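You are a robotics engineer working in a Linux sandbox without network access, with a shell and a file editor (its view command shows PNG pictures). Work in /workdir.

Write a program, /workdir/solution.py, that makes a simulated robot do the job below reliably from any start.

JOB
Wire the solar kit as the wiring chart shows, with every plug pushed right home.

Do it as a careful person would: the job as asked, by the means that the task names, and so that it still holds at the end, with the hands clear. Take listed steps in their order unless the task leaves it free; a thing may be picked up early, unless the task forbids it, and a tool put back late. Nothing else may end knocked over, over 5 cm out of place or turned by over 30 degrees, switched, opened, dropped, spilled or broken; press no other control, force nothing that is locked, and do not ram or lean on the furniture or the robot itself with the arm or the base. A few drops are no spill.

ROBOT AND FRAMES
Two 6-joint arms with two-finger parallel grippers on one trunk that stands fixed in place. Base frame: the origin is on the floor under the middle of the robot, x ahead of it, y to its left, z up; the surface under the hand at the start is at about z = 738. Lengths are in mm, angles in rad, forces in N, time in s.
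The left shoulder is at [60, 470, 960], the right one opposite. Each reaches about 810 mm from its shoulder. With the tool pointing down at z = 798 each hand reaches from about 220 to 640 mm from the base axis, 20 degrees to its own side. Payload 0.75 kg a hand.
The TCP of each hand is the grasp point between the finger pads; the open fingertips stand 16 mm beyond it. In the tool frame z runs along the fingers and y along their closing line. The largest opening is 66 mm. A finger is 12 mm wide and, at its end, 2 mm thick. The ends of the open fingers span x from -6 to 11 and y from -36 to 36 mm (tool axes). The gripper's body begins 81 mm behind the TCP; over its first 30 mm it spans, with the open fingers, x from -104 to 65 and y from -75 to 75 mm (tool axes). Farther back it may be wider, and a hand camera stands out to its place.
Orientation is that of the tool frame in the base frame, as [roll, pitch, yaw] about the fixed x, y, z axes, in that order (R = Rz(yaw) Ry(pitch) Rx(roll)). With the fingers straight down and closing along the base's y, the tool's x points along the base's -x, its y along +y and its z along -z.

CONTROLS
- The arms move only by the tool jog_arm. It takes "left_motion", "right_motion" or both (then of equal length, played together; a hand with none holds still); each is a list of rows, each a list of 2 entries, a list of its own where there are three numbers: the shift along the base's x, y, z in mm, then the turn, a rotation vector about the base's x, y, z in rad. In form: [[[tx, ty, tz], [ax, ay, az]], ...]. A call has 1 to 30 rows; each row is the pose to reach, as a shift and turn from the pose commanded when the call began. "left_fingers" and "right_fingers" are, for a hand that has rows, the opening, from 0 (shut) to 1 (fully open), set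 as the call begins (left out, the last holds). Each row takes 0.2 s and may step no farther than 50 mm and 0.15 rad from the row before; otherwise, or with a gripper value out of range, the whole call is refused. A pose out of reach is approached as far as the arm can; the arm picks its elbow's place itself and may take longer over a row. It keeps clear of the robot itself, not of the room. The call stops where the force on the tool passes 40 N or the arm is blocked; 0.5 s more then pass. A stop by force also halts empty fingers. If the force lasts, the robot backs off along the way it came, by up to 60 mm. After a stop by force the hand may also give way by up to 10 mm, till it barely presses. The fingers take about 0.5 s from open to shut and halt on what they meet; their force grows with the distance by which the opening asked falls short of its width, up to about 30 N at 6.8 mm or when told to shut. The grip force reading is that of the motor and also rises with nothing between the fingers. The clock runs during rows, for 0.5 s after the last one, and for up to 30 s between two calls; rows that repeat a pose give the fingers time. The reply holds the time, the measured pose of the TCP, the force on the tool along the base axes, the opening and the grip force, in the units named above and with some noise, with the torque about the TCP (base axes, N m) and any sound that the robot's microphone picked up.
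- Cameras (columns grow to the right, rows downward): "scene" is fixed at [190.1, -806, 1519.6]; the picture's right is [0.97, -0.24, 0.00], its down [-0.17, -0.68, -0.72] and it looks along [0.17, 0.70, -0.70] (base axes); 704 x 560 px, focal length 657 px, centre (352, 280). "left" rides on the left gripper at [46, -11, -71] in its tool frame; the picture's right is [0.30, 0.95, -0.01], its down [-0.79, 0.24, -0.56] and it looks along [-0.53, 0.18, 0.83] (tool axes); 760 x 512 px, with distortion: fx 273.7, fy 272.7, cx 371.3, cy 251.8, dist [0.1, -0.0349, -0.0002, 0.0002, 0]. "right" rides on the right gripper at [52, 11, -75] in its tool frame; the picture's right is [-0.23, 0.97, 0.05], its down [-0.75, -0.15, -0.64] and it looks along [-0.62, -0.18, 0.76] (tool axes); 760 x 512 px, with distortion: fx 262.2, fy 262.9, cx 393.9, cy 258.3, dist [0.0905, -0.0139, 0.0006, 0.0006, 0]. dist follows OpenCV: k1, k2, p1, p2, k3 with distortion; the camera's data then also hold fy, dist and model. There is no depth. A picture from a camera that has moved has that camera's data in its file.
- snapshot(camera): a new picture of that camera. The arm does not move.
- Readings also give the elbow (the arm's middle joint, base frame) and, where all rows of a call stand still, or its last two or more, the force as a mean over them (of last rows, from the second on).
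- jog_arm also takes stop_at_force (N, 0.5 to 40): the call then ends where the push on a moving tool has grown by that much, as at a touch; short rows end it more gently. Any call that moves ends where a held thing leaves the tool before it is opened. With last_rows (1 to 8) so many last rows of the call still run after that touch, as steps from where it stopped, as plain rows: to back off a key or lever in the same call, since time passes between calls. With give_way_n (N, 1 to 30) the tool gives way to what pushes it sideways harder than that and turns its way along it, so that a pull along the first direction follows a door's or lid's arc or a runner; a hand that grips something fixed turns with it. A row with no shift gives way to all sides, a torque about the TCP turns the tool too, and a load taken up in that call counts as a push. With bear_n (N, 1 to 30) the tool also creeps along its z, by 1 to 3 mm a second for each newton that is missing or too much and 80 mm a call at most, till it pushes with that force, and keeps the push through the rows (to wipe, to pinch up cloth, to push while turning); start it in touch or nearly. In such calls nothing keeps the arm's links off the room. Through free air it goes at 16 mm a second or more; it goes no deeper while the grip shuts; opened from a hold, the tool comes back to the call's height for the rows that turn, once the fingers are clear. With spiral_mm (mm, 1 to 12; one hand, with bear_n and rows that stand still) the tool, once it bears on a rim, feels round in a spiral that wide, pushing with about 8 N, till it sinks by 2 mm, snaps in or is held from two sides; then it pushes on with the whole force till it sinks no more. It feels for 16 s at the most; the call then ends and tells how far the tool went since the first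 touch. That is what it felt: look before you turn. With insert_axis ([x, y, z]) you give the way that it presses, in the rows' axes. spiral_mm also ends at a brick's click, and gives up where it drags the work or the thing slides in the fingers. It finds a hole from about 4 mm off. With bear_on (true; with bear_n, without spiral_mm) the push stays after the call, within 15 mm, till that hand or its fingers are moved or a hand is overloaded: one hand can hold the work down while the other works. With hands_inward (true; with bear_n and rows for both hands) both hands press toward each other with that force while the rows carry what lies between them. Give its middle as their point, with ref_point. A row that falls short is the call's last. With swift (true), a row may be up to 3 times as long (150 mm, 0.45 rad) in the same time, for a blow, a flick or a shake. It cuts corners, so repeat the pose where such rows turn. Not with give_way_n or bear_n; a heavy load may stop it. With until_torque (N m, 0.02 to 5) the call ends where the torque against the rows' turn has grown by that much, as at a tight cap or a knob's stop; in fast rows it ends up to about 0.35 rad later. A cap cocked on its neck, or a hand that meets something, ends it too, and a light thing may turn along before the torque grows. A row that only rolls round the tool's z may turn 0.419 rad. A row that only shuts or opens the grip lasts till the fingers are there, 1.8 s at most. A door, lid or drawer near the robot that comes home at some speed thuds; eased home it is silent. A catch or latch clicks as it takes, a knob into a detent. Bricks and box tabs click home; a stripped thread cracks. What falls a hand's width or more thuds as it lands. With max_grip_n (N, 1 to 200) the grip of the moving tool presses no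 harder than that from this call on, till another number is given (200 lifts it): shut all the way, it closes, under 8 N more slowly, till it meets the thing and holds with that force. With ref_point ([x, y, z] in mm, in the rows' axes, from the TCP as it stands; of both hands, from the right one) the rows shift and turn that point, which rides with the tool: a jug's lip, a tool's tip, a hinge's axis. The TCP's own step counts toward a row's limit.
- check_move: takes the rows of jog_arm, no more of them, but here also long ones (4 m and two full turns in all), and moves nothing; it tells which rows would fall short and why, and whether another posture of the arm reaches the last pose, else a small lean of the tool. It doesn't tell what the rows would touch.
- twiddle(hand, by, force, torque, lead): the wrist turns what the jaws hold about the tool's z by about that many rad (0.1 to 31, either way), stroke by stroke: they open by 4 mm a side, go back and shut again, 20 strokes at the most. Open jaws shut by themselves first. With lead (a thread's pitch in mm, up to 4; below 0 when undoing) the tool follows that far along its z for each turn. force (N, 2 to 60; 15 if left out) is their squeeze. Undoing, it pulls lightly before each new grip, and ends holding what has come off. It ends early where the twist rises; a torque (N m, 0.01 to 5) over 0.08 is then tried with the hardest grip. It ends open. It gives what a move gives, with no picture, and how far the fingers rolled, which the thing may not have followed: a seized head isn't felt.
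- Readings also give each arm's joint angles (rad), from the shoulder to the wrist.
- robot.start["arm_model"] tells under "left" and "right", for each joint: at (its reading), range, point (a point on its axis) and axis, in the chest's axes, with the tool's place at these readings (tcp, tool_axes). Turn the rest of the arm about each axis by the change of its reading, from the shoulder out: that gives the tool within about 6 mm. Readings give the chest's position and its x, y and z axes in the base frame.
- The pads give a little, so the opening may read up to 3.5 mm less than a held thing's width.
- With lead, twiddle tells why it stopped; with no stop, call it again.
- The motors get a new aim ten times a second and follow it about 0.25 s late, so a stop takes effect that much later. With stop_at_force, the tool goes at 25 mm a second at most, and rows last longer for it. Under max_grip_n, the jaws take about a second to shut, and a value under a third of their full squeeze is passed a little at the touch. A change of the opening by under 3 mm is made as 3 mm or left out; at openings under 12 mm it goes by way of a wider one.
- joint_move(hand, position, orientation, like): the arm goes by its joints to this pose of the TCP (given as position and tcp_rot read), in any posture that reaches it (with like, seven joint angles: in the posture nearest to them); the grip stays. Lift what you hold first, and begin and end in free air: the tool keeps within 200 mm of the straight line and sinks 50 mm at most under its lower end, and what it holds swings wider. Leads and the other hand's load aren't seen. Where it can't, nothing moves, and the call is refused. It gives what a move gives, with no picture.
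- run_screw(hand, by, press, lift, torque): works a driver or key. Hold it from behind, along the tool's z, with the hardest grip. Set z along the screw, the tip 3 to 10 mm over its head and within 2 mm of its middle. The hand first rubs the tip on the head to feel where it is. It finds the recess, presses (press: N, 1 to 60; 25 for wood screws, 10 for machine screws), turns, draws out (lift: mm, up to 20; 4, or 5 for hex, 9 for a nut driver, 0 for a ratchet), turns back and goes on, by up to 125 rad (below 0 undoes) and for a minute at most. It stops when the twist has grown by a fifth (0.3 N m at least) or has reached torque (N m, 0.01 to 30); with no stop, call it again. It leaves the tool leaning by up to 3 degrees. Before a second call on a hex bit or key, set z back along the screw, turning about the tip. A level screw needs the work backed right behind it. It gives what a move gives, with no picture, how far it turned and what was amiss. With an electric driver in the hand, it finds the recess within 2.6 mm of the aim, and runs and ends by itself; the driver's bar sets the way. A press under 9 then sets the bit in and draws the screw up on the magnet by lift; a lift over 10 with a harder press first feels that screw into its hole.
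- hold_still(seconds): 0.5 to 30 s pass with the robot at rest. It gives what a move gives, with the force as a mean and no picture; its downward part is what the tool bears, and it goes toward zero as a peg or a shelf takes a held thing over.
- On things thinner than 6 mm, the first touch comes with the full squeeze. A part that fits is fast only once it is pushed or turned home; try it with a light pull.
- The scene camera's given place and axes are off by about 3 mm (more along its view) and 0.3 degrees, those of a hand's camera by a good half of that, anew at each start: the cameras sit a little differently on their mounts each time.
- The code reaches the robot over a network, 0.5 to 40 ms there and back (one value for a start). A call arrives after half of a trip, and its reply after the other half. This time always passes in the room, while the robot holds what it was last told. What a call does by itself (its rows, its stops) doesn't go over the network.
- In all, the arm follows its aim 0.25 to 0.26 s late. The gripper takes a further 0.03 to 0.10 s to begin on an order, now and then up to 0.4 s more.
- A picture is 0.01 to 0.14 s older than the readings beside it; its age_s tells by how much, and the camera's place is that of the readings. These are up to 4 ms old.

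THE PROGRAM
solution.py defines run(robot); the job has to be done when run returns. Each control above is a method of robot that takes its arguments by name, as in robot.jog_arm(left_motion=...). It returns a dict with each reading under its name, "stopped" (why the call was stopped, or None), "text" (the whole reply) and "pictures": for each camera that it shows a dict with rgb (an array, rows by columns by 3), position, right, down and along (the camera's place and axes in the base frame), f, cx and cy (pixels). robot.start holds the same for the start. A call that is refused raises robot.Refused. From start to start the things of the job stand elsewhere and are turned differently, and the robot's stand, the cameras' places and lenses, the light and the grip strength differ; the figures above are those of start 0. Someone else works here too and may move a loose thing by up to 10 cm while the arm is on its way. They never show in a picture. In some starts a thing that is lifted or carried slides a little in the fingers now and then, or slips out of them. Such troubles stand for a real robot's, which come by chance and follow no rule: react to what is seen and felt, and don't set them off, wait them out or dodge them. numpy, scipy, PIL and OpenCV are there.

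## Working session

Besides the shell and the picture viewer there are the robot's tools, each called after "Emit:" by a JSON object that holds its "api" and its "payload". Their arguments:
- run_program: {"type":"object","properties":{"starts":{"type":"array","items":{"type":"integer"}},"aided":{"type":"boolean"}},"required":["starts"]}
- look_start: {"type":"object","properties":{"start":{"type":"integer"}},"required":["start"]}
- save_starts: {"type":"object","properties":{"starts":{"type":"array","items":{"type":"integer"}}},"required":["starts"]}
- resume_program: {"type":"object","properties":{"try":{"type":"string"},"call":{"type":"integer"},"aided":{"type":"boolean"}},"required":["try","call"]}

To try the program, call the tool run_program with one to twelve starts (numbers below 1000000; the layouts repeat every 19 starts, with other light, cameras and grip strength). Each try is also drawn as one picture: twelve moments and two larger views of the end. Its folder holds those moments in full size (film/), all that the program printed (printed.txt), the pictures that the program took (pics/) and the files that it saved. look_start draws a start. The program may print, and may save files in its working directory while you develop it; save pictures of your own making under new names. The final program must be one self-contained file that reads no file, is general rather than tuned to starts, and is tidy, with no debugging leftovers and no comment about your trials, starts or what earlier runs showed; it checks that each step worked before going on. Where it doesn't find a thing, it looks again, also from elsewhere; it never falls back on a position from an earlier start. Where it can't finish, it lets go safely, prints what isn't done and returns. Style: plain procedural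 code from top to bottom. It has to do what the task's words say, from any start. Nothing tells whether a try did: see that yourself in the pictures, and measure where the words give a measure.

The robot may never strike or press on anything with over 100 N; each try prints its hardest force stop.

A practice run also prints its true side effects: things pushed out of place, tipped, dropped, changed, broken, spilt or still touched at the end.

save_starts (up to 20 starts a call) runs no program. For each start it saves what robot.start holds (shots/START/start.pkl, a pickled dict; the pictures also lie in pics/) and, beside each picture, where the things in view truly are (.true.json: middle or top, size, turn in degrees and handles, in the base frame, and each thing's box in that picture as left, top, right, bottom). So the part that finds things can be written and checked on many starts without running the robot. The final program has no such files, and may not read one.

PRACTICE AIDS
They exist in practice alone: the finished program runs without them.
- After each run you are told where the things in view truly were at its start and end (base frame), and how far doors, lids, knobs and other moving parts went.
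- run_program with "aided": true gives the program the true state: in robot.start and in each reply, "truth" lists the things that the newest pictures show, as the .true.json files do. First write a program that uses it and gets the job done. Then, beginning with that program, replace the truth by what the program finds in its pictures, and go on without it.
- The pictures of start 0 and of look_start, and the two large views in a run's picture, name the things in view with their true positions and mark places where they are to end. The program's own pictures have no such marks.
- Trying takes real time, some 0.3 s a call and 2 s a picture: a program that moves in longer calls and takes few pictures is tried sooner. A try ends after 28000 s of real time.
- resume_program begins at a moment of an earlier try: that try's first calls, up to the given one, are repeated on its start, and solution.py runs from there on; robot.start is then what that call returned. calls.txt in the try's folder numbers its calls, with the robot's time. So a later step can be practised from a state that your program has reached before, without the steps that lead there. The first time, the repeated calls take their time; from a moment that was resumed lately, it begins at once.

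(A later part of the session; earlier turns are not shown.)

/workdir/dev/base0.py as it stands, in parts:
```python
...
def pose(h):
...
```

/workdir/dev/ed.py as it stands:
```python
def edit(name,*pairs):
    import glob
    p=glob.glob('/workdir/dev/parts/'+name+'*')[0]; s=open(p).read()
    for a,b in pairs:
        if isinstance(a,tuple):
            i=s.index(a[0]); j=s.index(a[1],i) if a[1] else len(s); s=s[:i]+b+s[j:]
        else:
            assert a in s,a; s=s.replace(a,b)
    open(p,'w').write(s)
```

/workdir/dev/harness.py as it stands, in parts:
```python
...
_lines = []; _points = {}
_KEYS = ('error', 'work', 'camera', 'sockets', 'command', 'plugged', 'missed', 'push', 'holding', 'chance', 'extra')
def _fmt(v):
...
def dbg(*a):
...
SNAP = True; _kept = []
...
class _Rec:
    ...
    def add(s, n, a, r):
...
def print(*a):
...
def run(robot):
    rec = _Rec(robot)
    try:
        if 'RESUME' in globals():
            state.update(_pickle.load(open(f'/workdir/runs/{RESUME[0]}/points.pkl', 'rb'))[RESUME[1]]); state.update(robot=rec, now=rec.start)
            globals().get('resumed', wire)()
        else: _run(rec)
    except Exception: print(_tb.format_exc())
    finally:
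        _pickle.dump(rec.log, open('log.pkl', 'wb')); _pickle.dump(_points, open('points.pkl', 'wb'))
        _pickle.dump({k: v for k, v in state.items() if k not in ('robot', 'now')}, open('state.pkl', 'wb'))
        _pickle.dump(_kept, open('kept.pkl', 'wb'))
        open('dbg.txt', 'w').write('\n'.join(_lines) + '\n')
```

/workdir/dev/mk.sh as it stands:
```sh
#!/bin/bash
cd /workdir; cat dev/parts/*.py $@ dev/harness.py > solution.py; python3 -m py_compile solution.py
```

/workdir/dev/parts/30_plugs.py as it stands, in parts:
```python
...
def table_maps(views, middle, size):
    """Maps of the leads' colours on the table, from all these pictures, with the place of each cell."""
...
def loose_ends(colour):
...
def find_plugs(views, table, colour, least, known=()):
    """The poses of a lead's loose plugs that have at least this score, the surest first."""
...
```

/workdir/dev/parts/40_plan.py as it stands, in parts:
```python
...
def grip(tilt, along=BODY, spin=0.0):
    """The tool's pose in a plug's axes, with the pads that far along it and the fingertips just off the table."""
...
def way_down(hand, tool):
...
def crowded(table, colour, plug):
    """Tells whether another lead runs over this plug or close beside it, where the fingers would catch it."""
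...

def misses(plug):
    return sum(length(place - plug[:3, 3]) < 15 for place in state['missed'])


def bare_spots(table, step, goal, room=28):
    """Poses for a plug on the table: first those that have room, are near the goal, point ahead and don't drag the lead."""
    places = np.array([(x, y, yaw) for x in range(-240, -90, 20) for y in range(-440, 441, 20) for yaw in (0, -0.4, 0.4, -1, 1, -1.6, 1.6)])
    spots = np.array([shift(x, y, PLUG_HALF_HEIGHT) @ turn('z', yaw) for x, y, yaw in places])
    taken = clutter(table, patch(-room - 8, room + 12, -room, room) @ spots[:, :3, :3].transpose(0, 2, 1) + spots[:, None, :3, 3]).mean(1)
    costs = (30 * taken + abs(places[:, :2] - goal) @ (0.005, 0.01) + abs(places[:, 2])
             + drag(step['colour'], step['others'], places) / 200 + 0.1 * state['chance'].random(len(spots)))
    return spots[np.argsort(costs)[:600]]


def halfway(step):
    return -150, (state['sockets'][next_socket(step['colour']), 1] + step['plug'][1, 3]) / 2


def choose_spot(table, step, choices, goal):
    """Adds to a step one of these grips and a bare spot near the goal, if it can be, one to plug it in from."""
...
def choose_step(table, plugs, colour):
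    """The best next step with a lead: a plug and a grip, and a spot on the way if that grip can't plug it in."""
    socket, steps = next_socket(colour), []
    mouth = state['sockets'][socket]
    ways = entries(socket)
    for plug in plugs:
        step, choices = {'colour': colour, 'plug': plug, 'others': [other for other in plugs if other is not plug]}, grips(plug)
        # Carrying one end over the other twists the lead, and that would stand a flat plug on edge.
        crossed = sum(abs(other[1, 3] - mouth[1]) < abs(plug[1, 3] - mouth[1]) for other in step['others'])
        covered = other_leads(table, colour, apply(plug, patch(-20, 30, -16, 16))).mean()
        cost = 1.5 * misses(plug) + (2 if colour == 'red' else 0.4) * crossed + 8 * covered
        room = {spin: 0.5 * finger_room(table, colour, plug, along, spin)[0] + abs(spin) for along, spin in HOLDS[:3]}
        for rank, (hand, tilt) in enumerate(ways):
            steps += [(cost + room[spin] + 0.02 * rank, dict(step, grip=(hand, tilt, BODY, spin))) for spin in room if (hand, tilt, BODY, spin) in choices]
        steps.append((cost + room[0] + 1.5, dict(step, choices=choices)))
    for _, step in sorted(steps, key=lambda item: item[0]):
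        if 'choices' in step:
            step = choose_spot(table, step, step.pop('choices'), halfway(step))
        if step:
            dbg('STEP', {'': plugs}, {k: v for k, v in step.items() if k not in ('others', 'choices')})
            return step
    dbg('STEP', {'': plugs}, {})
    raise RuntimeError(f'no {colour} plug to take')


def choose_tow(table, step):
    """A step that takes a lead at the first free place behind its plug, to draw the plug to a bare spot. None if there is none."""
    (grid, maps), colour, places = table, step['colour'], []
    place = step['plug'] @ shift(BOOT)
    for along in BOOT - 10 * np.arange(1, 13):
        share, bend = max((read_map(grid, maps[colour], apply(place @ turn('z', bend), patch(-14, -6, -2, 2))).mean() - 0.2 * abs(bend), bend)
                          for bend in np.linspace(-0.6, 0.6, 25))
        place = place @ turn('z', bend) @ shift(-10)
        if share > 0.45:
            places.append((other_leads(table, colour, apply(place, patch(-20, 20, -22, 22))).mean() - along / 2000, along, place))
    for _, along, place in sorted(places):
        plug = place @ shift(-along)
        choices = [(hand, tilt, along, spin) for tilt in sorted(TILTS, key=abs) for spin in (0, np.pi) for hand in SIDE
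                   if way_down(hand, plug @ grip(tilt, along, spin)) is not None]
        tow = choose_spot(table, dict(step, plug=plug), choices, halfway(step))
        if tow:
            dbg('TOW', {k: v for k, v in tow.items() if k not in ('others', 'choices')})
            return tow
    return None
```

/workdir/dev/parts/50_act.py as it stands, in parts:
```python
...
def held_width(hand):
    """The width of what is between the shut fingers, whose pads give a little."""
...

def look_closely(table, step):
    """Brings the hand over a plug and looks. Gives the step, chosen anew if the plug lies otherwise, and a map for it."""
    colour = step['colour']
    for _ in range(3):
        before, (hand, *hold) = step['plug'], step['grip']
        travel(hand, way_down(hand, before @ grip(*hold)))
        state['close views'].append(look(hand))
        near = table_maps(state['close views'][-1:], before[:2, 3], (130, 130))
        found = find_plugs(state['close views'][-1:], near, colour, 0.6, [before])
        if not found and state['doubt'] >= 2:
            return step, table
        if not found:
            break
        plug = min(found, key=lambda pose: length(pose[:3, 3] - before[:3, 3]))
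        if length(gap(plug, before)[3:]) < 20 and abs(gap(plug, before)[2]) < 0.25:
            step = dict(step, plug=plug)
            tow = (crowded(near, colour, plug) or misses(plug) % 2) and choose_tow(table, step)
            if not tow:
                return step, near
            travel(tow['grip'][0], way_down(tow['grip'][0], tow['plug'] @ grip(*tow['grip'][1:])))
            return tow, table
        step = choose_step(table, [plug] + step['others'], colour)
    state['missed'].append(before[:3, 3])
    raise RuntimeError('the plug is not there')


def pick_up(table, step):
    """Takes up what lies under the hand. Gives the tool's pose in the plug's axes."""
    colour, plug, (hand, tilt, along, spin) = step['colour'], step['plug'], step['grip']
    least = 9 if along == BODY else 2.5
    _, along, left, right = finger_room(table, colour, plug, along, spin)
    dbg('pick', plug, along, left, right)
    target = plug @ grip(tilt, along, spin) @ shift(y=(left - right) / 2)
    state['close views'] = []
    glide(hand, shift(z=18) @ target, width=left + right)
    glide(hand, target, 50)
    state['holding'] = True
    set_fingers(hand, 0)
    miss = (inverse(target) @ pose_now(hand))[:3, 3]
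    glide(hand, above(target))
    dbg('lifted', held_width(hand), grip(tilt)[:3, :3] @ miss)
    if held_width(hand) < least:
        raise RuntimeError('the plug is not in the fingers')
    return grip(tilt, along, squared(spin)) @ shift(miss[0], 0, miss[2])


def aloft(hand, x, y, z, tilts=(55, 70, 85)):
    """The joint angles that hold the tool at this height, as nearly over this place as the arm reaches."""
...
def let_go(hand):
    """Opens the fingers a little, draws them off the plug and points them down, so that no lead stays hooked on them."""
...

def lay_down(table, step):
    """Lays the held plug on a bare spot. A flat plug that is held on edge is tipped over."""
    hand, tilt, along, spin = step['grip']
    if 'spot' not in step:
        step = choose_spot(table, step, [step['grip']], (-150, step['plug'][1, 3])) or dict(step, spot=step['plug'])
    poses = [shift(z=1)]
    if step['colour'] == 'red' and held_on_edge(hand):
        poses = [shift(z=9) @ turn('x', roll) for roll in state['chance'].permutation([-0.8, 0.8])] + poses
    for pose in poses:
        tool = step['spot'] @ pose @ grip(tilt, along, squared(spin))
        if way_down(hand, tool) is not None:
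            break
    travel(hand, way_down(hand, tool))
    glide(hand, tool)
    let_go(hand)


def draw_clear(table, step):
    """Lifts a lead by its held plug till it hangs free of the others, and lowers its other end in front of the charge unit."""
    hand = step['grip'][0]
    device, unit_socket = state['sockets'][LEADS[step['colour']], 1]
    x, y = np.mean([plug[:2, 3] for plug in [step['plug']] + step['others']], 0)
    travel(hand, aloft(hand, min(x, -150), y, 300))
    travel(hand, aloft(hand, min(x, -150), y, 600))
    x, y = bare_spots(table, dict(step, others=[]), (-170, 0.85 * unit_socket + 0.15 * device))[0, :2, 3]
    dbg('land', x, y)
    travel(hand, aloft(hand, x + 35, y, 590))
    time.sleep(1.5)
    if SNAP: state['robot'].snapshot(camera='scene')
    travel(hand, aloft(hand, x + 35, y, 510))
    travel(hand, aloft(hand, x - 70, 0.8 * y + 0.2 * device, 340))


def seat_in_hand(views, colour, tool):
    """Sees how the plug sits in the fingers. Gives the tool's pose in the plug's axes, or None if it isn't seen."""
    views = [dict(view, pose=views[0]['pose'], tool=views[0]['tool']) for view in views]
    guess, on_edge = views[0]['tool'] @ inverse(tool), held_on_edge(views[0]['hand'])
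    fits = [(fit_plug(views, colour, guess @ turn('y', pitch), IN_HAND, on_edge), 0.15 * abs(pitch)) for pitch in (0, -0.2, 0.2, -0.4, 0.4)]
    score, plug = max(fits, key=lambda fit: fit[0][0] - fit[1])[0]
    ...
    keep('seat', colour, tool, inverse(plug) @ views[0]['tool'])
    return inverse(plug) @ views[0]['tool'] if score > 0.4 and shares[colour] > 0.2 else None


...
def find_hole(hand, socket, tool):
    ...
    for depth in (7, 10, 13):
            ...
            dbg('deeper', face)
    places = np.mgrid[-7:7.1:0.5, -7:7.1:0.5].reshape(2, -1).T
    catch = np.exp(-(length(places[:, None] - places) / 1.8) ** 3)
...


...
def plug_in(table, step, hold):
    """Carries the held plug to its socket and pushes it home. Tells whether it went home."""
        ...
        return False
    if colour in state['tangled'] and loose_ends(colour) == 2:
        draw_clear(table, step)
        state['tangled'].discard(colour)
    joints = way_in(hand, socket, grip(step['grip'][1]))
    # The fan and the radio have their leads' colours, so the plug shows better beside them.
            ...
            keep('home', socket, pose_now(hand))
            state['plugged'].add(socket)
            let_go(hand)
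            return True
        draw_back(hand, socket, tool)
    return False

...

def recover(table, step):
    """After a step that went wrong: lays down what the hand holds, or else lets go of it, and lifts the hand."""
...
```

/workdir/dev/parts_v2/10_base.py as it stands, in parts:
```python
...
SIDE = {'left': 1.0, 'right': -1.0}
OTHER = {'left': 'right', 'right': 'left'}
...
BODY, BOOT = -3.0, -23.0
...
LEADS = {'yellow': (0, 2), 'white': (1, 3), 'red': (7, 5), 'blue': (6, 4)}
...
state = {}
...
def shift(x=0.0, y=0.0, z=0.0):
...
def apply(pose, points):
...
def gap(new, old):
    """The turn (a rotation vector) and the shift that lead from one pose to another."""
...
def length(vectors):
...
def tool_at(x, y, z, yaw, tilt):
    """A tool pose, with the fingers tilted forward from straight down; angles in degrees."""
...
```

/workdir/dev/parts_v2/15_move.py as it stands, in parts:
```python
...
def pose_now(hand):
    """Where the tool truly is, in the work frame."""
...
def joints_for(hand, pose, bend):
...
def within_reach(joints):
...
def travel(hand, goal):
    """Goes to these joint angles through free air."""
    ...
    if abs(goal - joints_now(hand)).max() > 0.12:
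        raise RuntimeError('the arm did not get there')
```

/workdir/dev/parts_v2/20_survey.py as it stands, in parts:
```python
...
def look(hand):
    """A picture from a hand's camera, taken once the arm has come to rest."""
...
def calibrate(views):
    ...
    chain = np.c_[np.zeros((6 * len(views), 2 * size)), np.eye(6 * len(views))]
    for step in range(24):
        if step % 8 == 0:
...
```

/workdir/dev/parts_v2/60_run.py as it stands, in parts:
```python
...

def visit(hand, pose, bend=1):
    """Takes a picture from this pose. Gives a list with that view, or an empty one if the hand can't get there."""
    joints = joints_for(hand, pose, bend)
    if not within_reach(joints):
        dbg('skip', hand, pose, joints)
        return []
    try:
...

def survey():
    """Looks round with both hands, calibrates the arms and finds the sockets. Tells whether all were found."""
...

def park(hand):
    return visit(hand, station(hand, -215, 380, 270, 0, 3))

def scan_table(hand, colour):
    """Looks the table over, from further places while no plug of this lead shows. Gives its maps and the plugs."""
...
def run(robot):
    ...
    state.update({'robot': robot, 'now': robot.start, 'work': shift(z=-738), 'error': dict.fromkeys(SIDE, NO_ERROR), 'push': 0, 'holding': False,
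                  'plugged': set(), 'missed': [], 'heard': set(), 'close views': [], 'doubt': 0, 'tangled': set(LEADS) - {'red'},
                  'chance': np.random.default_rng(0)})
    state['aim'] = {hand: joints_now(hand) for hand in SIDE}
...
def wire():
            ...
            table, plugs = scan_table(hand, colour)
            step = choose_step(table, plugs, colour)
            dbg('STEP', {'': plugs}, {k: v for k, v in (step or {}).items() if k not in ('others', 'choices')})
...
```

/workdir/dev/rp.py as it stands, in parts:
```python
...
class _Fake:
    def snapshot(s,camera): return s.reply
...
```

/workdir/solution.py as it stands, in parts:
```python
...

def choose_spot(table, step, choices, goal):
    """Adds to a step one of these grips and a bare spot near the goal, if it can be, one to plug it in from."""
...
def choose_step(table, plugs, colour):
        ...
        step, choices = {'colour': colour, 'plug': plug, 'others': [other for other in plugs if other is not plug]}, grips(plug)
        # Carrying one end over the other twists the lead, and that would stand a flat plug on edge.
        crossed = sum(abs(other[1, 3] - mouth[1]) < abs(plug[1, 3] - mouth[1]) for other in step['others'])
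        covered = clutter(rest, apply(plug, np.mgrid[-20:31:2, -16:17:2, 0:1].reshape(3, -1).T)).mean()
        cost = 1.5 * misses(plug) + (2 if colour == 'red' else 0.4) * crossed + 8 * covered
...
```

```bash
cd /workdir && python3 - <<'E'
exec(open('dev/ed.py').read())
edit('40',(('def misses(','def bare_spots'),'''def tries(plug):
    return sum(length(place - plug[:3, 3]) < 15 for place in state['tried'])


'''),('1.5 * misses(plug)','1.5 * tries(plug)'))
edit('15',('''        raise RuntimeError('the arm did not get there')
''','''        raise RuntimeError('the arm did not get there')


def try_travel(hand, pose, bend=1):
    """Goes to this pose if the hand can, and tells whether it got there."""
    joints = joints_for(hand, pose, bend)
    try:
        travel(hand, joints if within_reach(joints) else None)
    except (RuntimeError, state['robot'].Refused):
        return False
    return True


def station(hand, x, y, z, yaw, tilt):
    """A tool pose with y counted from the robot's middle, and y and yaw toward the hand's own side."""
    return tool_at(x, apply(state['work'], (300, 0, 738))[1] + SIDE[hand] * y, z, SIDE[hand] * yaw, tilt)


def park(hand):
    try_travel(hand, station(hand, -215, 380, 270, 0, 3))
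'''))
edit('50',
(('def look_closely(','def pick_up'),'''def hover(step):
    hand, *hold = step['grip']
    park(OTHER[hand])
    travel(hand, way_down(hand, step['plug'] @ grip(*hold)))


def look_closely(table, step):
    """Brings a hand over the plug and looks. Gives the step, chosen anew if the plug lies otherwise, and a map for it."""
    colour, other_way = step['colour'], tries(step['plug']) % 2
    state['tried'].append(step['plug'][:3, 3])
    for _ in range(3):
        hover(step)
        before, views = step['plug'], [look(step['grip'][0])]
        state['close views'] += views
        near = table_maps(views, before[:2, 3], (130, 130))
        found = find_plugs(views, near, colour, 0.6, [before])
        if not found and state['doubt'] >= 2:
            return step, table
        if not found:
            break
        plug = min(found, key=lambda pose: length(pose[:3, 3] - before[:3, 3]))
        if length(gap(plug, before)[3:]) < 20 and abs(gap(plug, before)[2]) < 0.25:
            tow = crowded(near, colour, plug) != other_way and choose_tow(table, dict(step, plug=plug))
            if not tow:
                return dict(step, plug=plug), near
            hover(tow)
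            return tow, table
        step = choose_step(table, [plug] + step['others'], colour)
    raise RuntimeError('the plug is not there')


'''),
(('def lay_down(','    poses = [shift(z=1)]'),'''def lay_down(table, step, y):
    """Lays the held plug on the step's spot, or else on a bare one near this y. A flat plug on edge is tipped over."""
    hand, tilt, along, spin = step['grip']
    if 'spot' not in step:
        step = choose_spot(table, step, [step['grip']], (-150, y)) or dict(step, spot=step['plug'])
'''),
(('def draw_clear(','def seat_in_hand'),'''def draw_clear(table, step, landing):
    """Lifts a loose lead by its held plug till it hangs free of the others, and lowers its other end near this y.

    The lead with flat plugs is left on the table, as they would land on edge."""
    hand, _, along, _ = step['grip']
    if step['colour'] == 'red' or loose_ends(step['colour']) < 2 or along != BODY:
        return
    x, y = np.mean([plug[:2, 3] for plug in [step['plug']] + step['others']], 0)
    for z in (300, 600):
        travel(hand, aloft(hand, min(x, -150), y, z))
    x, y = next(spot for spot in bare_spots(table, dict(step, others=[]), (-170, landing), 50) if spot[0, 3] < -130)[:2, 3]
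    dbg('land', x, y)
    travel(hand, aloft(hand, x, y, 590))
    time.sleep(1.5)
    if SNAP: state['robot'].snapshot(camera='scene')
    travel(hand, aloft(hand, x, y, 510))
    travel(hand, aloft(hand, x - 105, y, 340))


'''),
("score > 0.4 and shares[colour] > 0.2","score > 0.3 and shares[colour] > 0.2"),
('''    places = np.mgrid[-7:7.1:0.5''','''    if not -6 < face < 12:
        return None
    places = np.mgrid[-7:7.1:0.5'''),
('''    if colour in state['tangled'] and loose_ends(colour) == 2:
        draw_clear(table, step)
        state['tangled'].discard(colour)
''','''    draw_clear(table, step, state['sockets'][LEADS[colour], 1] @ (0.15, 0.85))
'''),
('''            state['plugged'].add(socket)
            let_go(hand)
            return True''','''            state['plugged'].add(socket)
            state['tried'] = []
            let_go(hand)
            return True'''),
(('def recover(',None),'''def move_plug(table, step):
    """Carries the held plug to the step's spot."""
    y = step['spot'][1, 3]
    if abs(step['plug'][1, 3] - y) > 180:
        draw_clear(table, step, y + 220 * np.sign(step['plug'][1, 3] - y))
    lay_down(table, step, y)


def recover(table, step):
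    """After a step that went wrong: puts back what the hand holds, or else lets go of it, and lifts the hands."""
    for hand in SIDE:
        for attempt in range(4):
            try:
                if state['holding'] and step and hand == step['grip'][0] and held_width(hand) > 2.5 and attempt < 2:
                    lay_down(table, {key: step[key] for key in step if key != 'spot'} if attempt else dict(step, spot=step['plug']), pose_now(hand)[1, 3])
                elif pose_now(hand)[2, 3] < 60 or held_width(hand) < 60:
                    let_go(hand)
                break
            except (RuntimeError, state['robot'].Refused):
                pass
    state['holding'] = False

'''))
edit('60',
(('def visit(','def survey'),'''def visit(hand, pose, bend=1):
    """Takes a picture from this pose. Gives a list with that view, or an empty one if the hand can't get there."""
    return [look(hand)] if try_travel(hand, pose, bend) else []


'''),
(('def park(','def scan_table'),''),
("'missed': []","'tried': []"),(""" 'tangled': set(LEADS) - {'red'},
                  'chance'""",""" 'chance'"""),
("range(24)","range(36)"),
(("            step = choose_step(table, plugs, colour)","            recover(table, step)"),'''            step, near = look_closely(table, choose_step(table, plugs, colour))
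            hand, hold = step['grip'][0], pick_up(near, step)
            state['doubt'] = 0
            if 'spot' in step:
                move_plug(table, step)
            elif not plug_in(table, step, hold):
                lay_down(table, step, pose_now(hand)[1, 3])
        except (RuntimeError, state['robot'].Refused) as trouble:
            print(f'Trying again: {trouble}')
            state['doubt'] += 1
'''))
E
grep -n "missed\|tangled" dev/parts/*.py; grep -n checkpoint runs/023_start101/dbg.txt | head -8; grep -n checkpoint runs/023_start105/dbg.txt | tail -4; grep checkpoint runs/022_start4/dbg.txt | tail -2
sed -i "s/state.update(robot=rec, now=rec.start)/state.update(robot=rec, now=rec.start); state.setdefault('tried', [])/" dev/harness.py
```

```text
2:#60 t71 checkpoint
24:#94 t132 checkpoint
45:#124 t176 checkpoint
62:#141 t203 checkpoint
79:#158 t228 checkpoint
105:#194 t283 checkpoint
145:#292 t423 checkpoint
167:#321 t463 checkpoint
409:#548 t758 checkpoint
433:#585 t815 checkpoint
455:#611 t846 checkpoint
477:#646 t889 checkpoint
#312 t433 checkpoint
#341 t474 checkpoint
```

```bash
cd /workdir && python3 - <<'E'
exec(open('dev/ed.py').read())
edit('50',(('def recover(',None),'''def recover(table, step):
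    """After a step that went wrong: lays what the hand holds back or near by, or else lets go of it, and lifts the hand."""
    hand = step['grip'][0] if step else min(SIDE, key=lambda arm: pose_now(arm)[2, 3])
    for attempt in range(4):
        try:
            if state['holding'] and held_width(hand) > 2.5 and attempt < 2:
                lay_down(table, step, None if attempt else step['plug'])
            elif pose_now(hand)[2, 3] < 60 or held_width(hand) < 60:
                let_go(hand)
            break
        except (RuntimeError, state['robot'].Refused):
            pass
    state['holding'] = False

'''),
(('def lay_down(','    poses = [shift(z=1)]'),'''def lay_down(table, step, spot=None):
    """Lays the held plug on this spot, or else on a bare one near by. A flat plug that is held on edge is tipped over."""
    hand, tilt, along, spin = step['grip']
    if spot is None:
        spot = (choose_spot(table, step, [step['grip']], (-150, pose_now(hand)[1, 3])) or {}).get('spot', step['plug'])
'''),
("tool = step['spot'] @ pose @","tool = spot @ pose @"),
("    lay_down(table, step, y)","    lay_down(table, step, step['spot'])"))
edit('60',("lay_down(table, step, pose_now(hand)[1, 3])","lay_down(table, step)"))
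E
echo "RESUME=('023_start101',194)" > dev/x.py; dev/mk.sh dev/x.py
```

```text
(no output)
```

Emit:
{"api": "resume_program", "payload": {"try": "023_start101", "call": 194}}

```text
start 101: the program ran to its end; ended at 782 s after 351 calls; force stops 1, the hardest at 40 N; side effects: none; picture: runs/024_start101/film.png
truly, at the start (base frame, mm): yellow lead middle [329.0, 109.0, 744.0]; yellow plug middle [430.0, 74.0, 748.0], turned -146.0 degrees; yellow plug middle [393.0, 26.0, 748.0], turned -76.0 degrees; white lead middle [322.0, -287.0, 745.0]; white plug middle [446.0, -301.0, 748.0], turned -98.0 degrees; white plug middle [383.0, -373.0, 748.0], turned -139.0 degrees; blue lead middle [327.0, 194.0, 745.0]; blue plug middle [418.0, 264.0, 748.0], turned -106.0 degrees; blue plug middle [443.0, 206.0, 748.0], turned -56.0 degrees; red lead middle [416.0, -165.0, 745.0]; red plug middle [542.0, -134.0, 748.0], turned -98.0 degrees; red plug middle [519.0, -258.0, 748.0], turned -112.0 degrees
truly, at the end (base frame, mm): yellow lead middle [406.0, 225.0, 757.0]; yellow plug middle [478.0, 400.0, 782.0], turned -80.0 degrees; yellow plug middle [523.0, 70.0, 782.0], turned -85.0 degrees; white lead middle [504.0, 53.0, 781.0]; white plug middle [528.0, 19.0, 781.0], turned 99.0 degrees; white plug middle [499.0, 241.0, 782.0], turned -79.0 degrees; blue lead middle [445.0, -173.0, 756.0]; blue plug middle [537.0, -30.0, 782.0], turned -82.0 degrees; blue plug middle [566.0, -253.0, 782.0], turned -84.0 degrees; red lead middle [548.0, -210.0, 774.0]; red plug middle [586.0, -410.0, 782.0], turned -88.0 degrees; red plug middle [543.0, -81.0, 782.0], turned 102.0 degrees
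Trying again: stopped in row 4 (right hand): the held thing left the tool; the commanded pose is now the measured one
Trying again: stopped in row 4 (right hand): the held thing left the tool; the commanded pose is now the measured one
Trying again: stopped in row 14 (right hand): the force on the tool passed its limit at 40 N (the readings are from after the stop); the commanded pose is now the measured one
All eight plugs are home.
```

```bash
cd /workdir && echo "RESUME=('023_start105',585)" > dev/x.py; dev/mk.sh dev/x.py
```

```text
(no output)
```

Emit:
{"api": "resume_program", "payload": {"try": "023_start105", "call": 585}}

```text
start 105: the program ran to its end; ended at 983 s after 127 calls; force stops 1, the hardest at 42 N; side effects: none; picture: runs/025_start105/film.png
truly, at the start (base frame, mm): yellow lead middle [295.0, 91.0, 736.0]; yellow plug middle [371.0, 142.0, 739.0], turned -106.0 degrees; yellow plug middle [431.0, 87.0, 739.0], turned -64.0 degrees; white lead middle [420.0, -298.0, 737.0]; white plug middle [548.0, -288.0, 739.0], turned -106.0 degrees; white plug middle [516.0, -381.0, 739.0], turned -109.0 degrees; blue lead middle [321.0, 311.0, 736.0]; blue plug middle [402.0, 464.0, 739.0], turned -19.0 degrees; blue plug middle [417.0, 297.0, 739.0], turned -52.0 degrees; red lead middle [398.0, -133.0, 736.0]; red plug middle [525.0, -119.0, 739.0], turned -107.0 degrees; red plug middle [491.0, -208.0, 740.0], turned -95.0 degrees
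truly, at the end (base frame, mm): yellow lead middle [386.0, 244.0, 754.0]; yellow plug middle [435.0, 444.0, 773.0], turned -76.0 degrees; yellow plug middle [509.0, 118.0, 773.0], turned -78.0 degrees; white lead middle [432.0, 187.0, 763.0]; white plug middle [520.0, 68.0, 773.0], turned -80.0 degrees; white plug middle [470.0, 288.0, 773.0], turned -77.0 degrees; blue lead middle [445.0, -103.0, 748.0]; blue plug middle [531.0, 20.0, 774.0], turned -77.0 degrees; blue plug middle [580.0, -200.0, 773.0], turned -78.0 degrees; red lead middle [538.0, -192.0, 771.0]; red plug middle [615.0, -355.0, 773.0], turned -79.0 degrees; red plug middle [542.0, -29.0, 774.0], turned 103.0 degrees
Trying again: the plug is not there
All eight plugs are home.
```

```bash
cd /workdir && for r in runs/02[45]_*; do dev/s.sh $(basename $r); done
```

```text
#5 STEP white plug:(-204 28 -34°) grip:[left 35 B 0]
#7 TOW {white plug:(-207 23 -51°) grip:[left 0 -33.00 0] spot:(-140 0 0°)} | w2.90
#23 STEP white plug:(-145 -16 -31°) grip:[left 45 B 0] | w13.00 | #33 ih [0.66 p-10.0 xyz 0.7 1.1 2.4] c0.98 | pk 2 push 13 [9.0 SNAP
#57 STEP red plug:(-23 -125 -69°) grip:[right 45 B 0.40] | w18.30 | #69 ih [0.54 p1.4 xyz 2.5 0.4 1.2] c1.00 | pk 2 push 20 [10.8 SNAP
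#90 STEP red plug:(-170 -23 160°) grip:[right 20 B 0]
#96 TEXT [stopped in row 4 (right hand): the held thing left the tool; the commanded pose is now the measured one]
#96 PRINT Trying again: stopped in row 4 (right hand): the held thing left the tool; the commanded pose is now the measured one
#111 STEP red plug:(-167 -17 153°) grip:[right 30 B 0]
#114 TOW {red plug:(-167 -14 146°) grip:[right 0 -33.00 0] spot:(-140 -80 0°)} | w2.90
#122 TEXT [right hand out of reach, approached as far as the arm can: row 1 (row 1: the arm can't take that pose from this posture; short by 0.0 mm and 0.07 rad)]
#125 TEXT [right hand out of reach, approached as far as the arm can: row 1 (row 1: the arm can't take that pose from this posture; short by 0.0 mm and 0.07 rad)]
#126 TEXT [heard: thud]
#130 STEP red plug:(-120 -49 66°) grip:[right 45 B 0]
#132 TOW {red plug:(-116 -50 55°) grip:[right 0 -33.00 0] spot:(-180 -60 0°)}
#137 TEXT [stopped in row 4 (right hand): the held thing left the tool; the commanded pose is now the measured one]
#137 PRINT Trying again: stopped in row 4 (right hand): the held thing left the tool; the commanded pose is now the measured one
#152 STEP red plug:(-116 -48 55°) grip:[right 45 B 0]
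#155 TOW {red plug:(-112 -46 49°) grip:[right 0 -33.00 0] spot:(-200 -80 0°)} | w5.70
#163 TEXT [right hand out of reach, approached as far as the arm can: row 1 (row 1: the arm can't take that pose from this posture; short by 0.0 mm and 0.105 rad)]
#171 STEP red plug:(-157 -61 82°) grip:[right 45 B 0] | w12.10
#178 TEXT [stopped in row 14 (right hand): the force on the tool passed its limit at 40 N (the readings are from after the stop); the commanded pose is now the measured one]
#178 PRINT Trying again: stopped in row 14 (right hand): the force on the tool passed its limit at 40 N (the readings are from after the stop); the commanded pose is now the measured one
#195 STEP red plug:(-124 -81 48°) grip:[right 45 B 0] | w12.10
#213 STEP red plug:(-160 -76 114°) grip:[right 45 B 0] | w18.00 | #223 ih [0.52 p-17.2 xyz 0.6 -1.1 2.5] c1.00 | pk 3 push 20 [9.6 SNAP
#254 STEP blue plug:(-84 223 16°) grip:[left 45 B 0] spot:(-140 -20 0°) | w13.00 | land -240 240
#278 STEP blue plug:(-143 -21 -11°) grip:[right 45 B 0] | w13.00 | land -160 -100 | #295 ih [0.62 p5.0 xyz 0.4 0.8 2.0] c1.00 | pk 2 push 17 [9.3 SNAP
#316 STEP blue plug:(-188 -68 38°) grip:[right 45 B 0] | w13.00 | #326 ih [0.75 p0.5 xyz -0.9 0.2 0.6] c0.98 | pk 2 push 13 [9.3 SNAP
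CHECK 0:0.89[-1.5 2:0.83[-0.4 1:0.78[-0.8 3:0.76[-1.9 7:0.57[-2.9 5:0.73[-0.6 6:0.61[-1.3 4:0.77[-0.1
#351 PRINT All eight plugs are home.

#6 STEP blue plug:(-103 -33 39°) grip:[right 50 B 0] | w13.10 | #16 ih [0.61 p-4.3 xyz -0.6 0.1 0.3] c0.85 | pk 2 push 17 [10.8 SNAP
CHECK 0:0.85[-1.3 2:0.80[-0.0 1:0.76[-0.9 3:0.82[0.3 7:0.71[-0.8 5:0.33[4.2E 6:0.59[-0.4 4:0.82[1.4
#46 STEP red plug:(-20 -82 31°) grip:[right 45 B 0.40]
#48 PRINT Trying again: the plug is not there
#66 STEP red plug:(-21 -80 37°) grip:[right 40 B 0]
#69 TOW {red plug:(-18 -75 42°) grip:[right 10 -33.00 0] spot:(-120 -80 0°)} | w5.70
#85 STEP red plug:(-127 -75 20°) grip:[right 45 B 0] | w17.90 | #95 ih [0.61 p1.4 xyz 0.9 0.0 -2.7] c1.00 | pk 4 push 20 [14.0 SNAP
CHECK 0:0.84[-1.6 2:0.80[-0.3 1:0.77[-0.8 3:0.84[0.3 7:0.72[-0.9 5:0.72[1.6 6:0.57[-1.0 4:0.84[1.2
#127 PRINT All eight plugs are home.
```

```bash
cd /workdir; ls runs | tail -3; python3 dev/top.py 024_start101 "[5,23,57,90,130,254]" 1.45; cp v/a.jpg v/b.jpg; python3 dev/top.py 025_start105 "[6,46]" 1.45; python3 -c "
import cv2,numpy as np
cv2.imwrite('v/b.jpg',np.vstack([cv2.imread('v/b.jpg'),cv2.imread('v/a.jpg')]))"
```

```text
023_start98
024_start101
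025_start105
```

View /workdir/v/b.jpg

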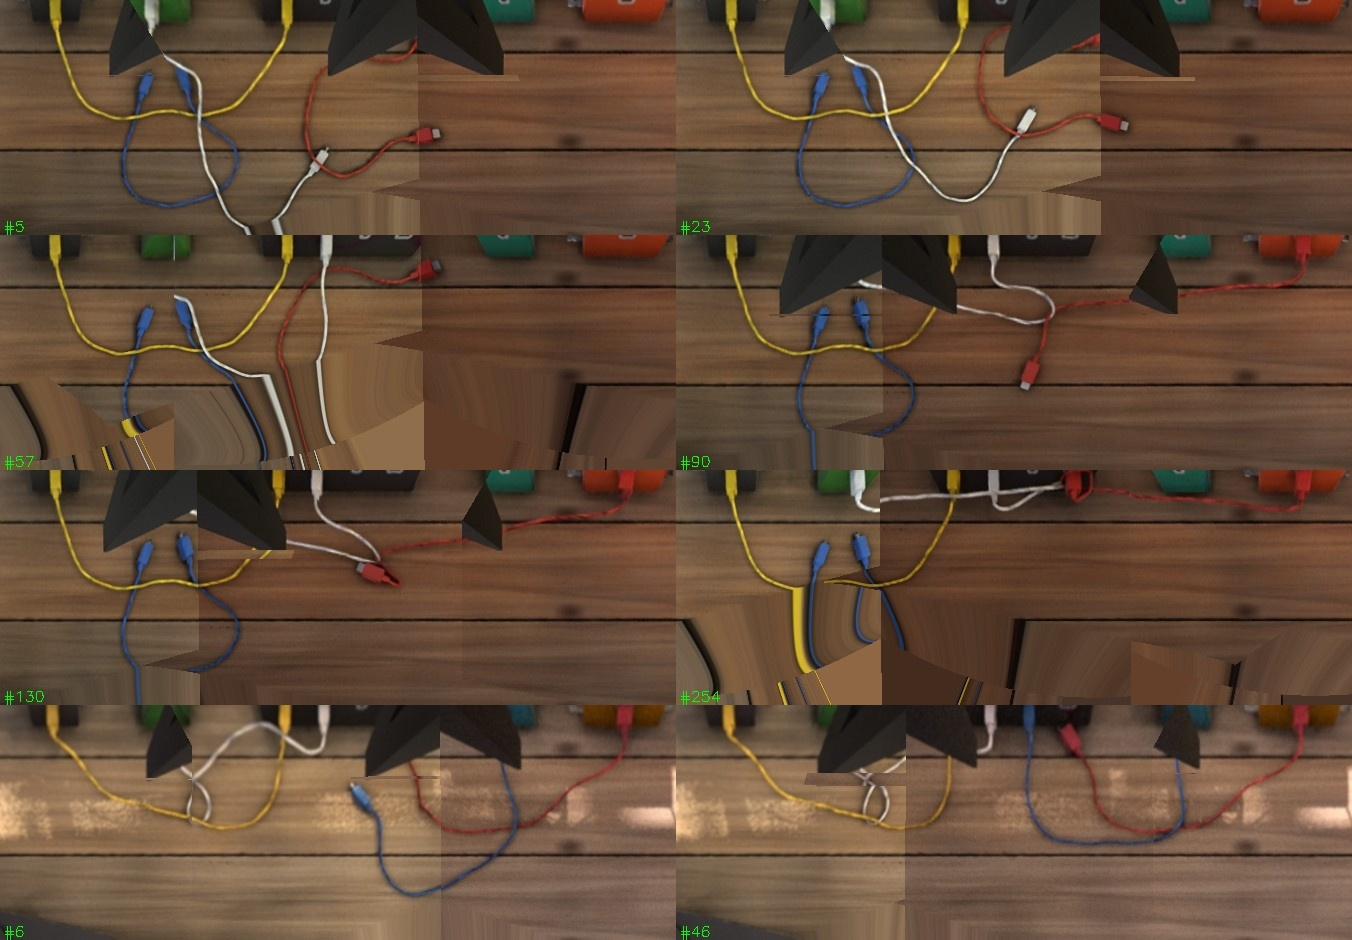

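```bash
cd /workdir && python3 - <<'E'
exec(open('dev/ed.py').read())
edit('40',(".mean() - along / 2000, along, place)",".mean() + abs(along + 55) / 2000, along, place)"),
("dict(step, plug=plug), choices, halfway(step))","dict(step, plug=plug), choices, apply(step['plug'], (-80, 0, 0))[:2])"),
(('def halfway(','def choose_spot('),''),
("halfway(step)","(-150, (mouth[1] + step['plug'][1, 3]) / 2)"),
(('        # Carrying one end over','        covered ='),''),
("cost = 1.5 * tries(plug) + (2 if colour == 'red' else 0.4) * crossed + 8 * covered","cost = 1.5 * tries(plug) + abs(plug[1, 3] - mouth[1]) / 400 + 8 * covered"))
edit('50',(''' and lowers its other end near this y.

    The lead with flat plugs is left on the table, as they would land on edge."""''',''' and lowers its other end near this y."""'''),
("if step['colour'] == 'red' or loose_ends","if loose_ends"),
("aloft(hand, x - 105, y, 340)","aloft(hand, x - 100, y + 40 * SIDE[hand], 340)"),
("@ (0.15, 0.85)","@ (0.1, 0.9)"),
("else 2.5","else 2"),("held_width(hand) > 2.5","held_width(hand) > 2"))
E
dev/mk.sh; sed -i "s/if w\[2\]=='TOW'.*/if w[2]=='TOW': out.append(f'[TOW{w[0]}]')/" dev/st.py; grep -c . solution.py
```

```text
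1161
```

Emit:
{"api": "run_program", "payload": {"starts": [120,124,126,127,128,130,131,132]}}

```text
start 120: the program ran to its end; ended at 560 s after 388 calls; force stops 0; side effects: none; picture: runs/026_start120/film.png
truly, at the start (base frame, mm): yellow lead middle [329.0, 109.0, 744.0]; yellow plug middle [430.0, 74.0, 748.0], turned -146.0 degrees; yellow plug middle [393.0, 26.0, 748.0], turned -76.0 degrees; white lead middle [322.0, -287.0, 745.0]; white plug middle [446.0, -301.0, 748.0], turned -98.0 degrees; white plug middle [383.0, -373.0, 748.0], turned -139.0 degrees; blue lead middle [327.0, 194.0, 745.0]; blue plug middle [418.0, 264.0, 748.0], turned -106.0 degrees; blue plug middle [443.0, 206.0, 748.0], turned -56.0 degrees; red lead middle [416.0, -165.0, 745.0]; red plug middle [542.0, -134.0, 748.0], turned -98.0 degrees; red plug middle [519.0, -258.0, 748.0], turned -112.0 degrees
truly, at the end (base frame, mm): yellow lead middle [414.0, 213.0, 760.0]; yellow plug middle [523.0, 69.0, 781.0], turned 97.0 degrees; yellow plug middle [479.0, 401.0, 782.0], turned -81.0 degrees; white lead middle [407.0, 117.0, 756.0]; white plug middle [500.0, 242.0, 782.0], turned -82.0 degrees; white plug middle [529.0, 19.0, 782.0], turned -83.0 degrees; blue lead middle [447.0, -177.0, 756.0]; blue plug middle [537.0, -31.0, 782.0], turned -81.0 degrees; blue plug middle [566.0, -253.0, 782.0], turned -82.0 degrees; red lead middle [476.0, -260.0, 755.0]; red plug middle [543.0, -81.0, 782.0], turned -80.0 degrees; red plug middle [587.0, -411.0, 782.0], turned -83.0 degrees
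All eight plugs are home.

start 124: the program ran to its end; ended at 719 s after 488 calls; force stops 0; side effects: none; picture: runs/026_start124/film.png
truly, at the start (base frame, mm): yellow lead middle [294.0, 91.0, 736.0]; yellow plug middle [371.0, 142.0, 739.0], turned -106.0 degrees; yellow plug middle [431.0, 87.0, 739.0], turned -64.0 degrees; white lead middle [420.0, -298.0, 737.0]; white plug middle [548.0, -288.0, 739.0], turned -106.0 degrees; white plug middle [516.0, -380.0, 739.0], turned -109.0 degrees; blue lead middle [321.0, 311.0, 736.0]; blue plug middle [402.0, 464.0, 739.0], turned -19.0 degrees; blue plug middle [417.0, 297.0, 739.0], turned -52.0 degrees; red lead middle [398.0, -133.0, 736.0]; red plug middle [525.0, -119.0, 739.0], turned -107.0 degrees; red plug middle [491.0, -208.0, 740.0], turned -95.0 degrees
truly, at the end (base frame, mm): yellow lead middle [383.0, 259.0, 747.0]; yellow plug middle [435.0, 444.0, 773.0], turned -76.0 degrees; yellow plug middle [508.0, 117.0, 773.0], turned -77.0 degrees; white lead middle [393.0, 130.0, 752.0]; white plug middle [519.0, 68.0, 773.0], turned 103.0 degrees; white plug middle [470.0, 288.0, 773.0], turned 169.0 degrees; blue lead middle [444.0, -110.0, 747.0]; blue plug middle [531.0, 19.0, 774.0], turned -76.0 degrees; blue plug middle [579.0, -200.0, 773.0], turned -78.0 degrees; red lead middle [493.0, -216.0, 747.0]; red plug middle [542.0, -29.0, 774.0], turned -76.0 degrees; red plug middle [615.0, -355.0, 773.0], turned -79.0 degrees
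All eight plugs are home.

start 126: the program ran to its end; ended at 834 s after 615 calls; force stops 0; side effects: none; picture: runs/026_start126/film.png
truly, at the start (base frame, mm): yellow lead middle [304.0, 116.0, 751.0]; yellow plug middle [375.0, 203.0, 754.0], turned -42.0 degrees; yellow plug middle [449.0, 103.0, 754.0], turned -91.0 degrees; white lead middle [314.0, -311.0, 754.0]; white plug middle [440.0, -266.0, 755.0], turned -97.0 degrees; white plug middle [419.0, -415.0, 754.0], turned -108.0 degrees; blue lead middle [343.0, 318.0, 751.0]; blue plug middle [422.0, 371.0, 754.0], turned -83.0 degrees; blue plug middle [465.0, 350.0, 754.0], turned -63.0 degrees; red lead middle [326.0, -210.0, 753.0]; red plug middle [376.0, -161.0, 754.0], turned -69.0 degrees; red plug middle [480.0, -182.0, 754.0], turned -111.0 degrees
truly, at the end (base frame, mm): yellow lead middle [383.0, 248.0, 766.0]; yellow plug middle [463.0, 403.0, 789.0], turned -88.0 degrees; yellow plug middle [468.0, 68.0, 788.0], turned 90.0 degrees; white lead middle [387.0, 134.0, 788.0]; white plug middle [465.0, 243.0, 789.0], turned -89.0 degrees; white plug middle [468.0, 18.0, 789.0], turned -89.0 degrees; blue lead middle [350.0, -110.0, 767.0]; blue plug middle [182.0, -111.0, 754.0], turned -65.0 degrees; blue plug middle [471.0, -256.0, 789.0], turned 88.0 degrees; red lead middle [384.0, -236.0, 766.0]; red plug middle [472.0, -416.0, 789.0], turned -91.0 degrees; red plug middle [469.0, -82.0, 788.0], turned 92.0 degrees
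Trying again: the plug is not there
Trying again: the plug is not there
Trying again: no blue plug to take
Trying again: no blue plug to take
Trying again: no blue plug to take
Trying again: no blue plug to take
Trying again: no blue plug to take
Trying again: the plug is not in the fingers
Not done: no plug is home in FAN

start 127: the program ran to its end; ended at 796 s after 555 calls; force stops 0; side effects: none; picture: runs/026_start127/film.png
truly, at the start (base frame, mm): yellow lead middle [290.0, -51.0, 734.0]; yellow plug middle [323.0, 112.0, 737.0], turned -12.0 degrees; yellow plug middle [366.0, -17.0, 737.0], turned -23.0 degrees; white lead middle [300.0, -390.0, 736.0]; white plug middle [408.0, -307.0, 739.0], turned -69.0 degrees; white plug middle [398.0, -434.0, 737.0], turned -103.0 degrees; blue lead middle [254.0, 78.0, 734.0]; blue plug middle [359.0, 94.0, 738.0], turned -73.0 degrees; blue plug middle [371.0, 19.0, 737.0], turned -102.0 degrees; red lead middle [323.0, -253.0, 734.0]; red plug middle [388.0, -152.0, 737.0], turned -66.0 degrees; red plug middle [459.0, -242.0, 737.0], turned -85.0 degrees; wiring chart middle [745.0, -134.0, 872.0], turned -88.0 degrees
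truly, at the end (base frame, mm): yellow lead middle [358.0, 110.0, 749.0]; yellow plug middle [444.0, 288.0, 771.0], turned -84.0 degrees; yellow plug middle [460.0, -45.0, 772.0], turned -89.0 degrees; white lead middle [353.0, -1.0, 747.0]; white plug middle [452.0, 129.0, 771.0], turned -86.0 degrees; white plug middle [462.0, -95.0, 772.0], turned -87.0 degrees; blue lead middle [369.0, -226.0, 755.0]; blue plug middle [465.0, -146.0, 772.0], turned -86.0 degrees; blue plug middle [476.0, -370.0, 772.0], turned 93.0 degrees; red lead middle [389.0, -352.0, 751.0]; red plug middle [467.0, -195.0, 771.0], turned -87.0 degrees; red plug middle [483.0, -529.0, 771.0], turned 91.0 degrees
Trying again: the plug is not in the fingers
Trying again: the plug is not in the fingers
Trying again: the plug is not in the fingers
Trying again: the plug is not in the fingers
Trying again: no white plug to take
All eight plugs are home.

start 128: the program ran to its end; ended at 563 s after 381 calls; force stops 0; side effects: none; picture: runs/026_start128/film.png
truly, at the start (base frame, mm): yellow lead middle [321.0, 111.0, 734.0]; yellow plug middle [398.0, 131.0, 738.0], turned -140.0 degrees; yellow plug middle [449.0, -2.0, 738.0], turned -131.0 degrees; white lead middle [406.0, -469.0, 734.0]; white plug middle [518.0, -440.0, 738.0], turned -94.0 degrees; white plug middle [509.0, -478.0, 738.0], turned -54.0 degrees; blue lead middle [294.0, 190.0, 735.0]; blue plug middle [348.0, 337.0, 738.0], turned -19.0 degrees; blue plug middle [344.0, 238.0, 738.0], turned -7.0 degrees; red lead middle [257.0, -176.0, 734.0]; red plug middle [337.0, -53.0, 738.0], turned -19.0 degrees; red plug middle [346.0, -164.0, 738.0], turned -38.0 degrees
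truly, at the end (base frame, mm): yellow lead middle [418.0, 172.0, 746.0]; yellow plug middle [504.0, 341.0, 772.0], turned -88.0 degrees; yellow plug middle [513.0, 6.0, 772.0], turned -89.0 degrees; white lead middle [401.0, 72.0, 746.0]; white plug middle [509.0, 181.0, 772.0], turned -88.0 degrees; white plug middle [516.0, -44.0, 772.0], turned -88.0 degrees; blue lead middle [409.0, -215.0, 746.0]; blue plug middle [523.0, -319.0, 772.0], turned -88.0 degrees; red lead middle [435.0, -316.0, 745.0]; red plug middle [518.0, -144.0, 772.0], turned -88.0 degrees; red plug middle [529.0, -478.0, 772.0], turned -89.0 degrees
All eight plugs are home.

start 130: the program ran to its end; ended at 597 s after 418 calls; force stops 1, the hardest at 40 N; side effects: none; picture: runs/026_start130/film.png
truly, at the start (base frame, mm): yellow lead middle [428.0, 138.0, 734.0]; yellow plug middle [552.0, 217.0, 737.0], turned -84.0 degrees; yellow plug middle [535.0, 74.0, 737.0], turned -58.0 degrees; white lead middle [328.0, -420.0, 737.0]; white plug middle [446.0, -370.0, 738.0], turned -55.0 degrees; white plug middle [388.0, -371.0, 737.0], turned -40.0 degrees; blue lead middle [453.0, 352.0, 734.0]; blue plug middle [572.0, 323.0, 737.0], turned -85.0 degrees; blue plug middle [519.0, 285.0, 737.0], turned -105.0 degrees; red lead middle [338.0, -209.0, 734.0]; red plug middle [481.0, -141.0, 737.0], turned -96.0 degrees; red plug middle [422.0, -268.0, 737.0], turned -77.0 degrees
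truly, at the end (base frame, mm): yellow lead middle [487.0, 210.0, 748.0]; yellow plug middle [604.0, 346.0, 770.0], turned -99.0 degrees; yellow plug middle [548.0, 17.0, 771.0], turned -102.0 degrees; white lead middle [450.0, 97.0, 747.0]; white plug middle [578.0, 188.0, 771.0], turned -99.0 degrees; white plug middle [540.0, -33.0, 771.0], turned -100.0 degrees; blue lead middle [451.0, -140.0, 756.0]; blue plug middle [493.0, -304.0, 772.0], turned -100.0 degrees; blue plug middle [531.0, -83.0, 771.0], turned -99.0 degrees; red lead middle [404.0, -283.0, 744.0]; red plug middle [522.0, -132.0, 771.0], turned -99.0 degrees; red plug middle [465.0, -461.0, 771.0], turned -103.0 degrees
Trying again: stopped in row 9 (left hand): the force on the tool passed its limit at 40 N (the readings are from after the stop); the commanded pose is now the measured one
All eight plugs are home.

start 131: the program ran to its end; ended at 572 s after 401 calls; force stops 0; side effects: none; picture: runs/026_start131/film.png
truly, at the start (base frame, mm): yellow lead middle [381.0, 96.0, 738.0]; yellow plug middle [511.0, 94.0, 742.0], turned -139.0 degrees; yellow plug middle [452.0, 11.0, 742.0], turned -103.0 degrees; white lead middle [296.0, -362.0, 738.0]; white plug middle [400.0, -287.0, 742.0], turned -70.0 degrees; white plug middle [399.0, -338.0, 742.0], turned -31.0 degrees; blue lead middle [234.0, 252.0, 723.0]; blue plug middle [353.0, 287.0, 742.0], turned -98.0 degrees; blue plug middle [340.0, 188.0, 742.0], turned -97.0 degrees; red lead middle [365.0, -144.0, 738.0]; red plug middle [475.0, -155.0, 742.0], turned -113.0 degrees; red plug middle [459.0, -246.0, 742.0], turned -117.0 degrees
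truly, at the end (base frame, mm): yellow lead middle [480.0, 193.0, 750.0]; yellow plug middle [591.0, 349.0, 776.0], turned -96.0 degrees; yellow plug middle [548.0, 17.0, 776.0], turned -97.0 degrees; white lead middle [444.0, 100.0, 751.0]; white plug middle [571.0, 191.0, 776.0], turned -97.0 degrees; white plug middle [542.0, -32.0, 777.0], turned -97.0 degrees; blue lead middle [411.0, -182.0, 752.0]; blue plug middle [507.0, -305.0, 776.0], turned 83.0 degrees; blue plug middle [536.0, -82.0, 776.0], turned 84.0 degrees; red lead middle [418.0, -286.0, 749.0]; red plug middle [529.0, -132.0, 776.0], turned -96.0 degrees; red plug middle [487.0, -463.0, 776.0], turned -99.0 degrees
All eight plugs are home.

start 132: the program ran to its end; ended at 655 s after 455 calls; force stops 0; side effects: none; picture: runs/026_start132/film.png
truly, at the start (base frame, mm): yellow lead middle [321.0, 108.0, 742.0]; yellow plug middle [451.0, 38.0, 746.0], turned -129.0 degrees; yellow plug middle [371.0, 36.0, 746.0], turned -139.0 degrees; white lead middle [316.0, -428.0, 743.0]; white plug middle [378.0, -288.0, 746.0], turned -46.0 degrees; white plug middle [453.0, -438.0, 746.0], turned -49.0 degrees; blue lead middle [416.0, 257.0, 743.0]; blue plug middle [514.0, 166.0, 746.0], turned -138.0 degrees; blue plug middle [462.0, 188.0, 746.0], turned -146.0 degrees; red lead middle [332.0, -188.0, 743.0]; red plug middle [443.0, -218.0, 746.0], turned -107.0 degrees; red plug middle [431.0, -245.0, 746.0], turned -114.0 degrees
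truly, at the end (base frame, mm): yellow lead middle [492.0, 117.0, 765.0]; yellow plug middle [538.0, -57.0, 780.0], turned 77.0 degrees; yellow plug middle [619.0, 268.0, 780.0], turned -103.0 degrees; white lead middle [445.0, 42.0, 760.0]; white plug middle [580.0, 113.0, 780.0], turned -134.0 degrees; white plug middle [525.0, -105.0, 780.0], turned -104.0 degrees; blue lead middle [379.0, -244.0, 754.0]; blue plug middle [514.0, -154.0, 780.0], turned -104.0 degrees; blue plug middle [459.0, -372.0, 780.0], turned -104.0 degrees; red lead middle [373.0, -345.0, 754.0]; red plug middle [502.0, -203.0, 780.0], turned -103.0 degrees; red plug middle [421.0, -526.0, 780.0], turned -106.0 degrees
Trying again: the hand is held back
All eight plugs are home.
```

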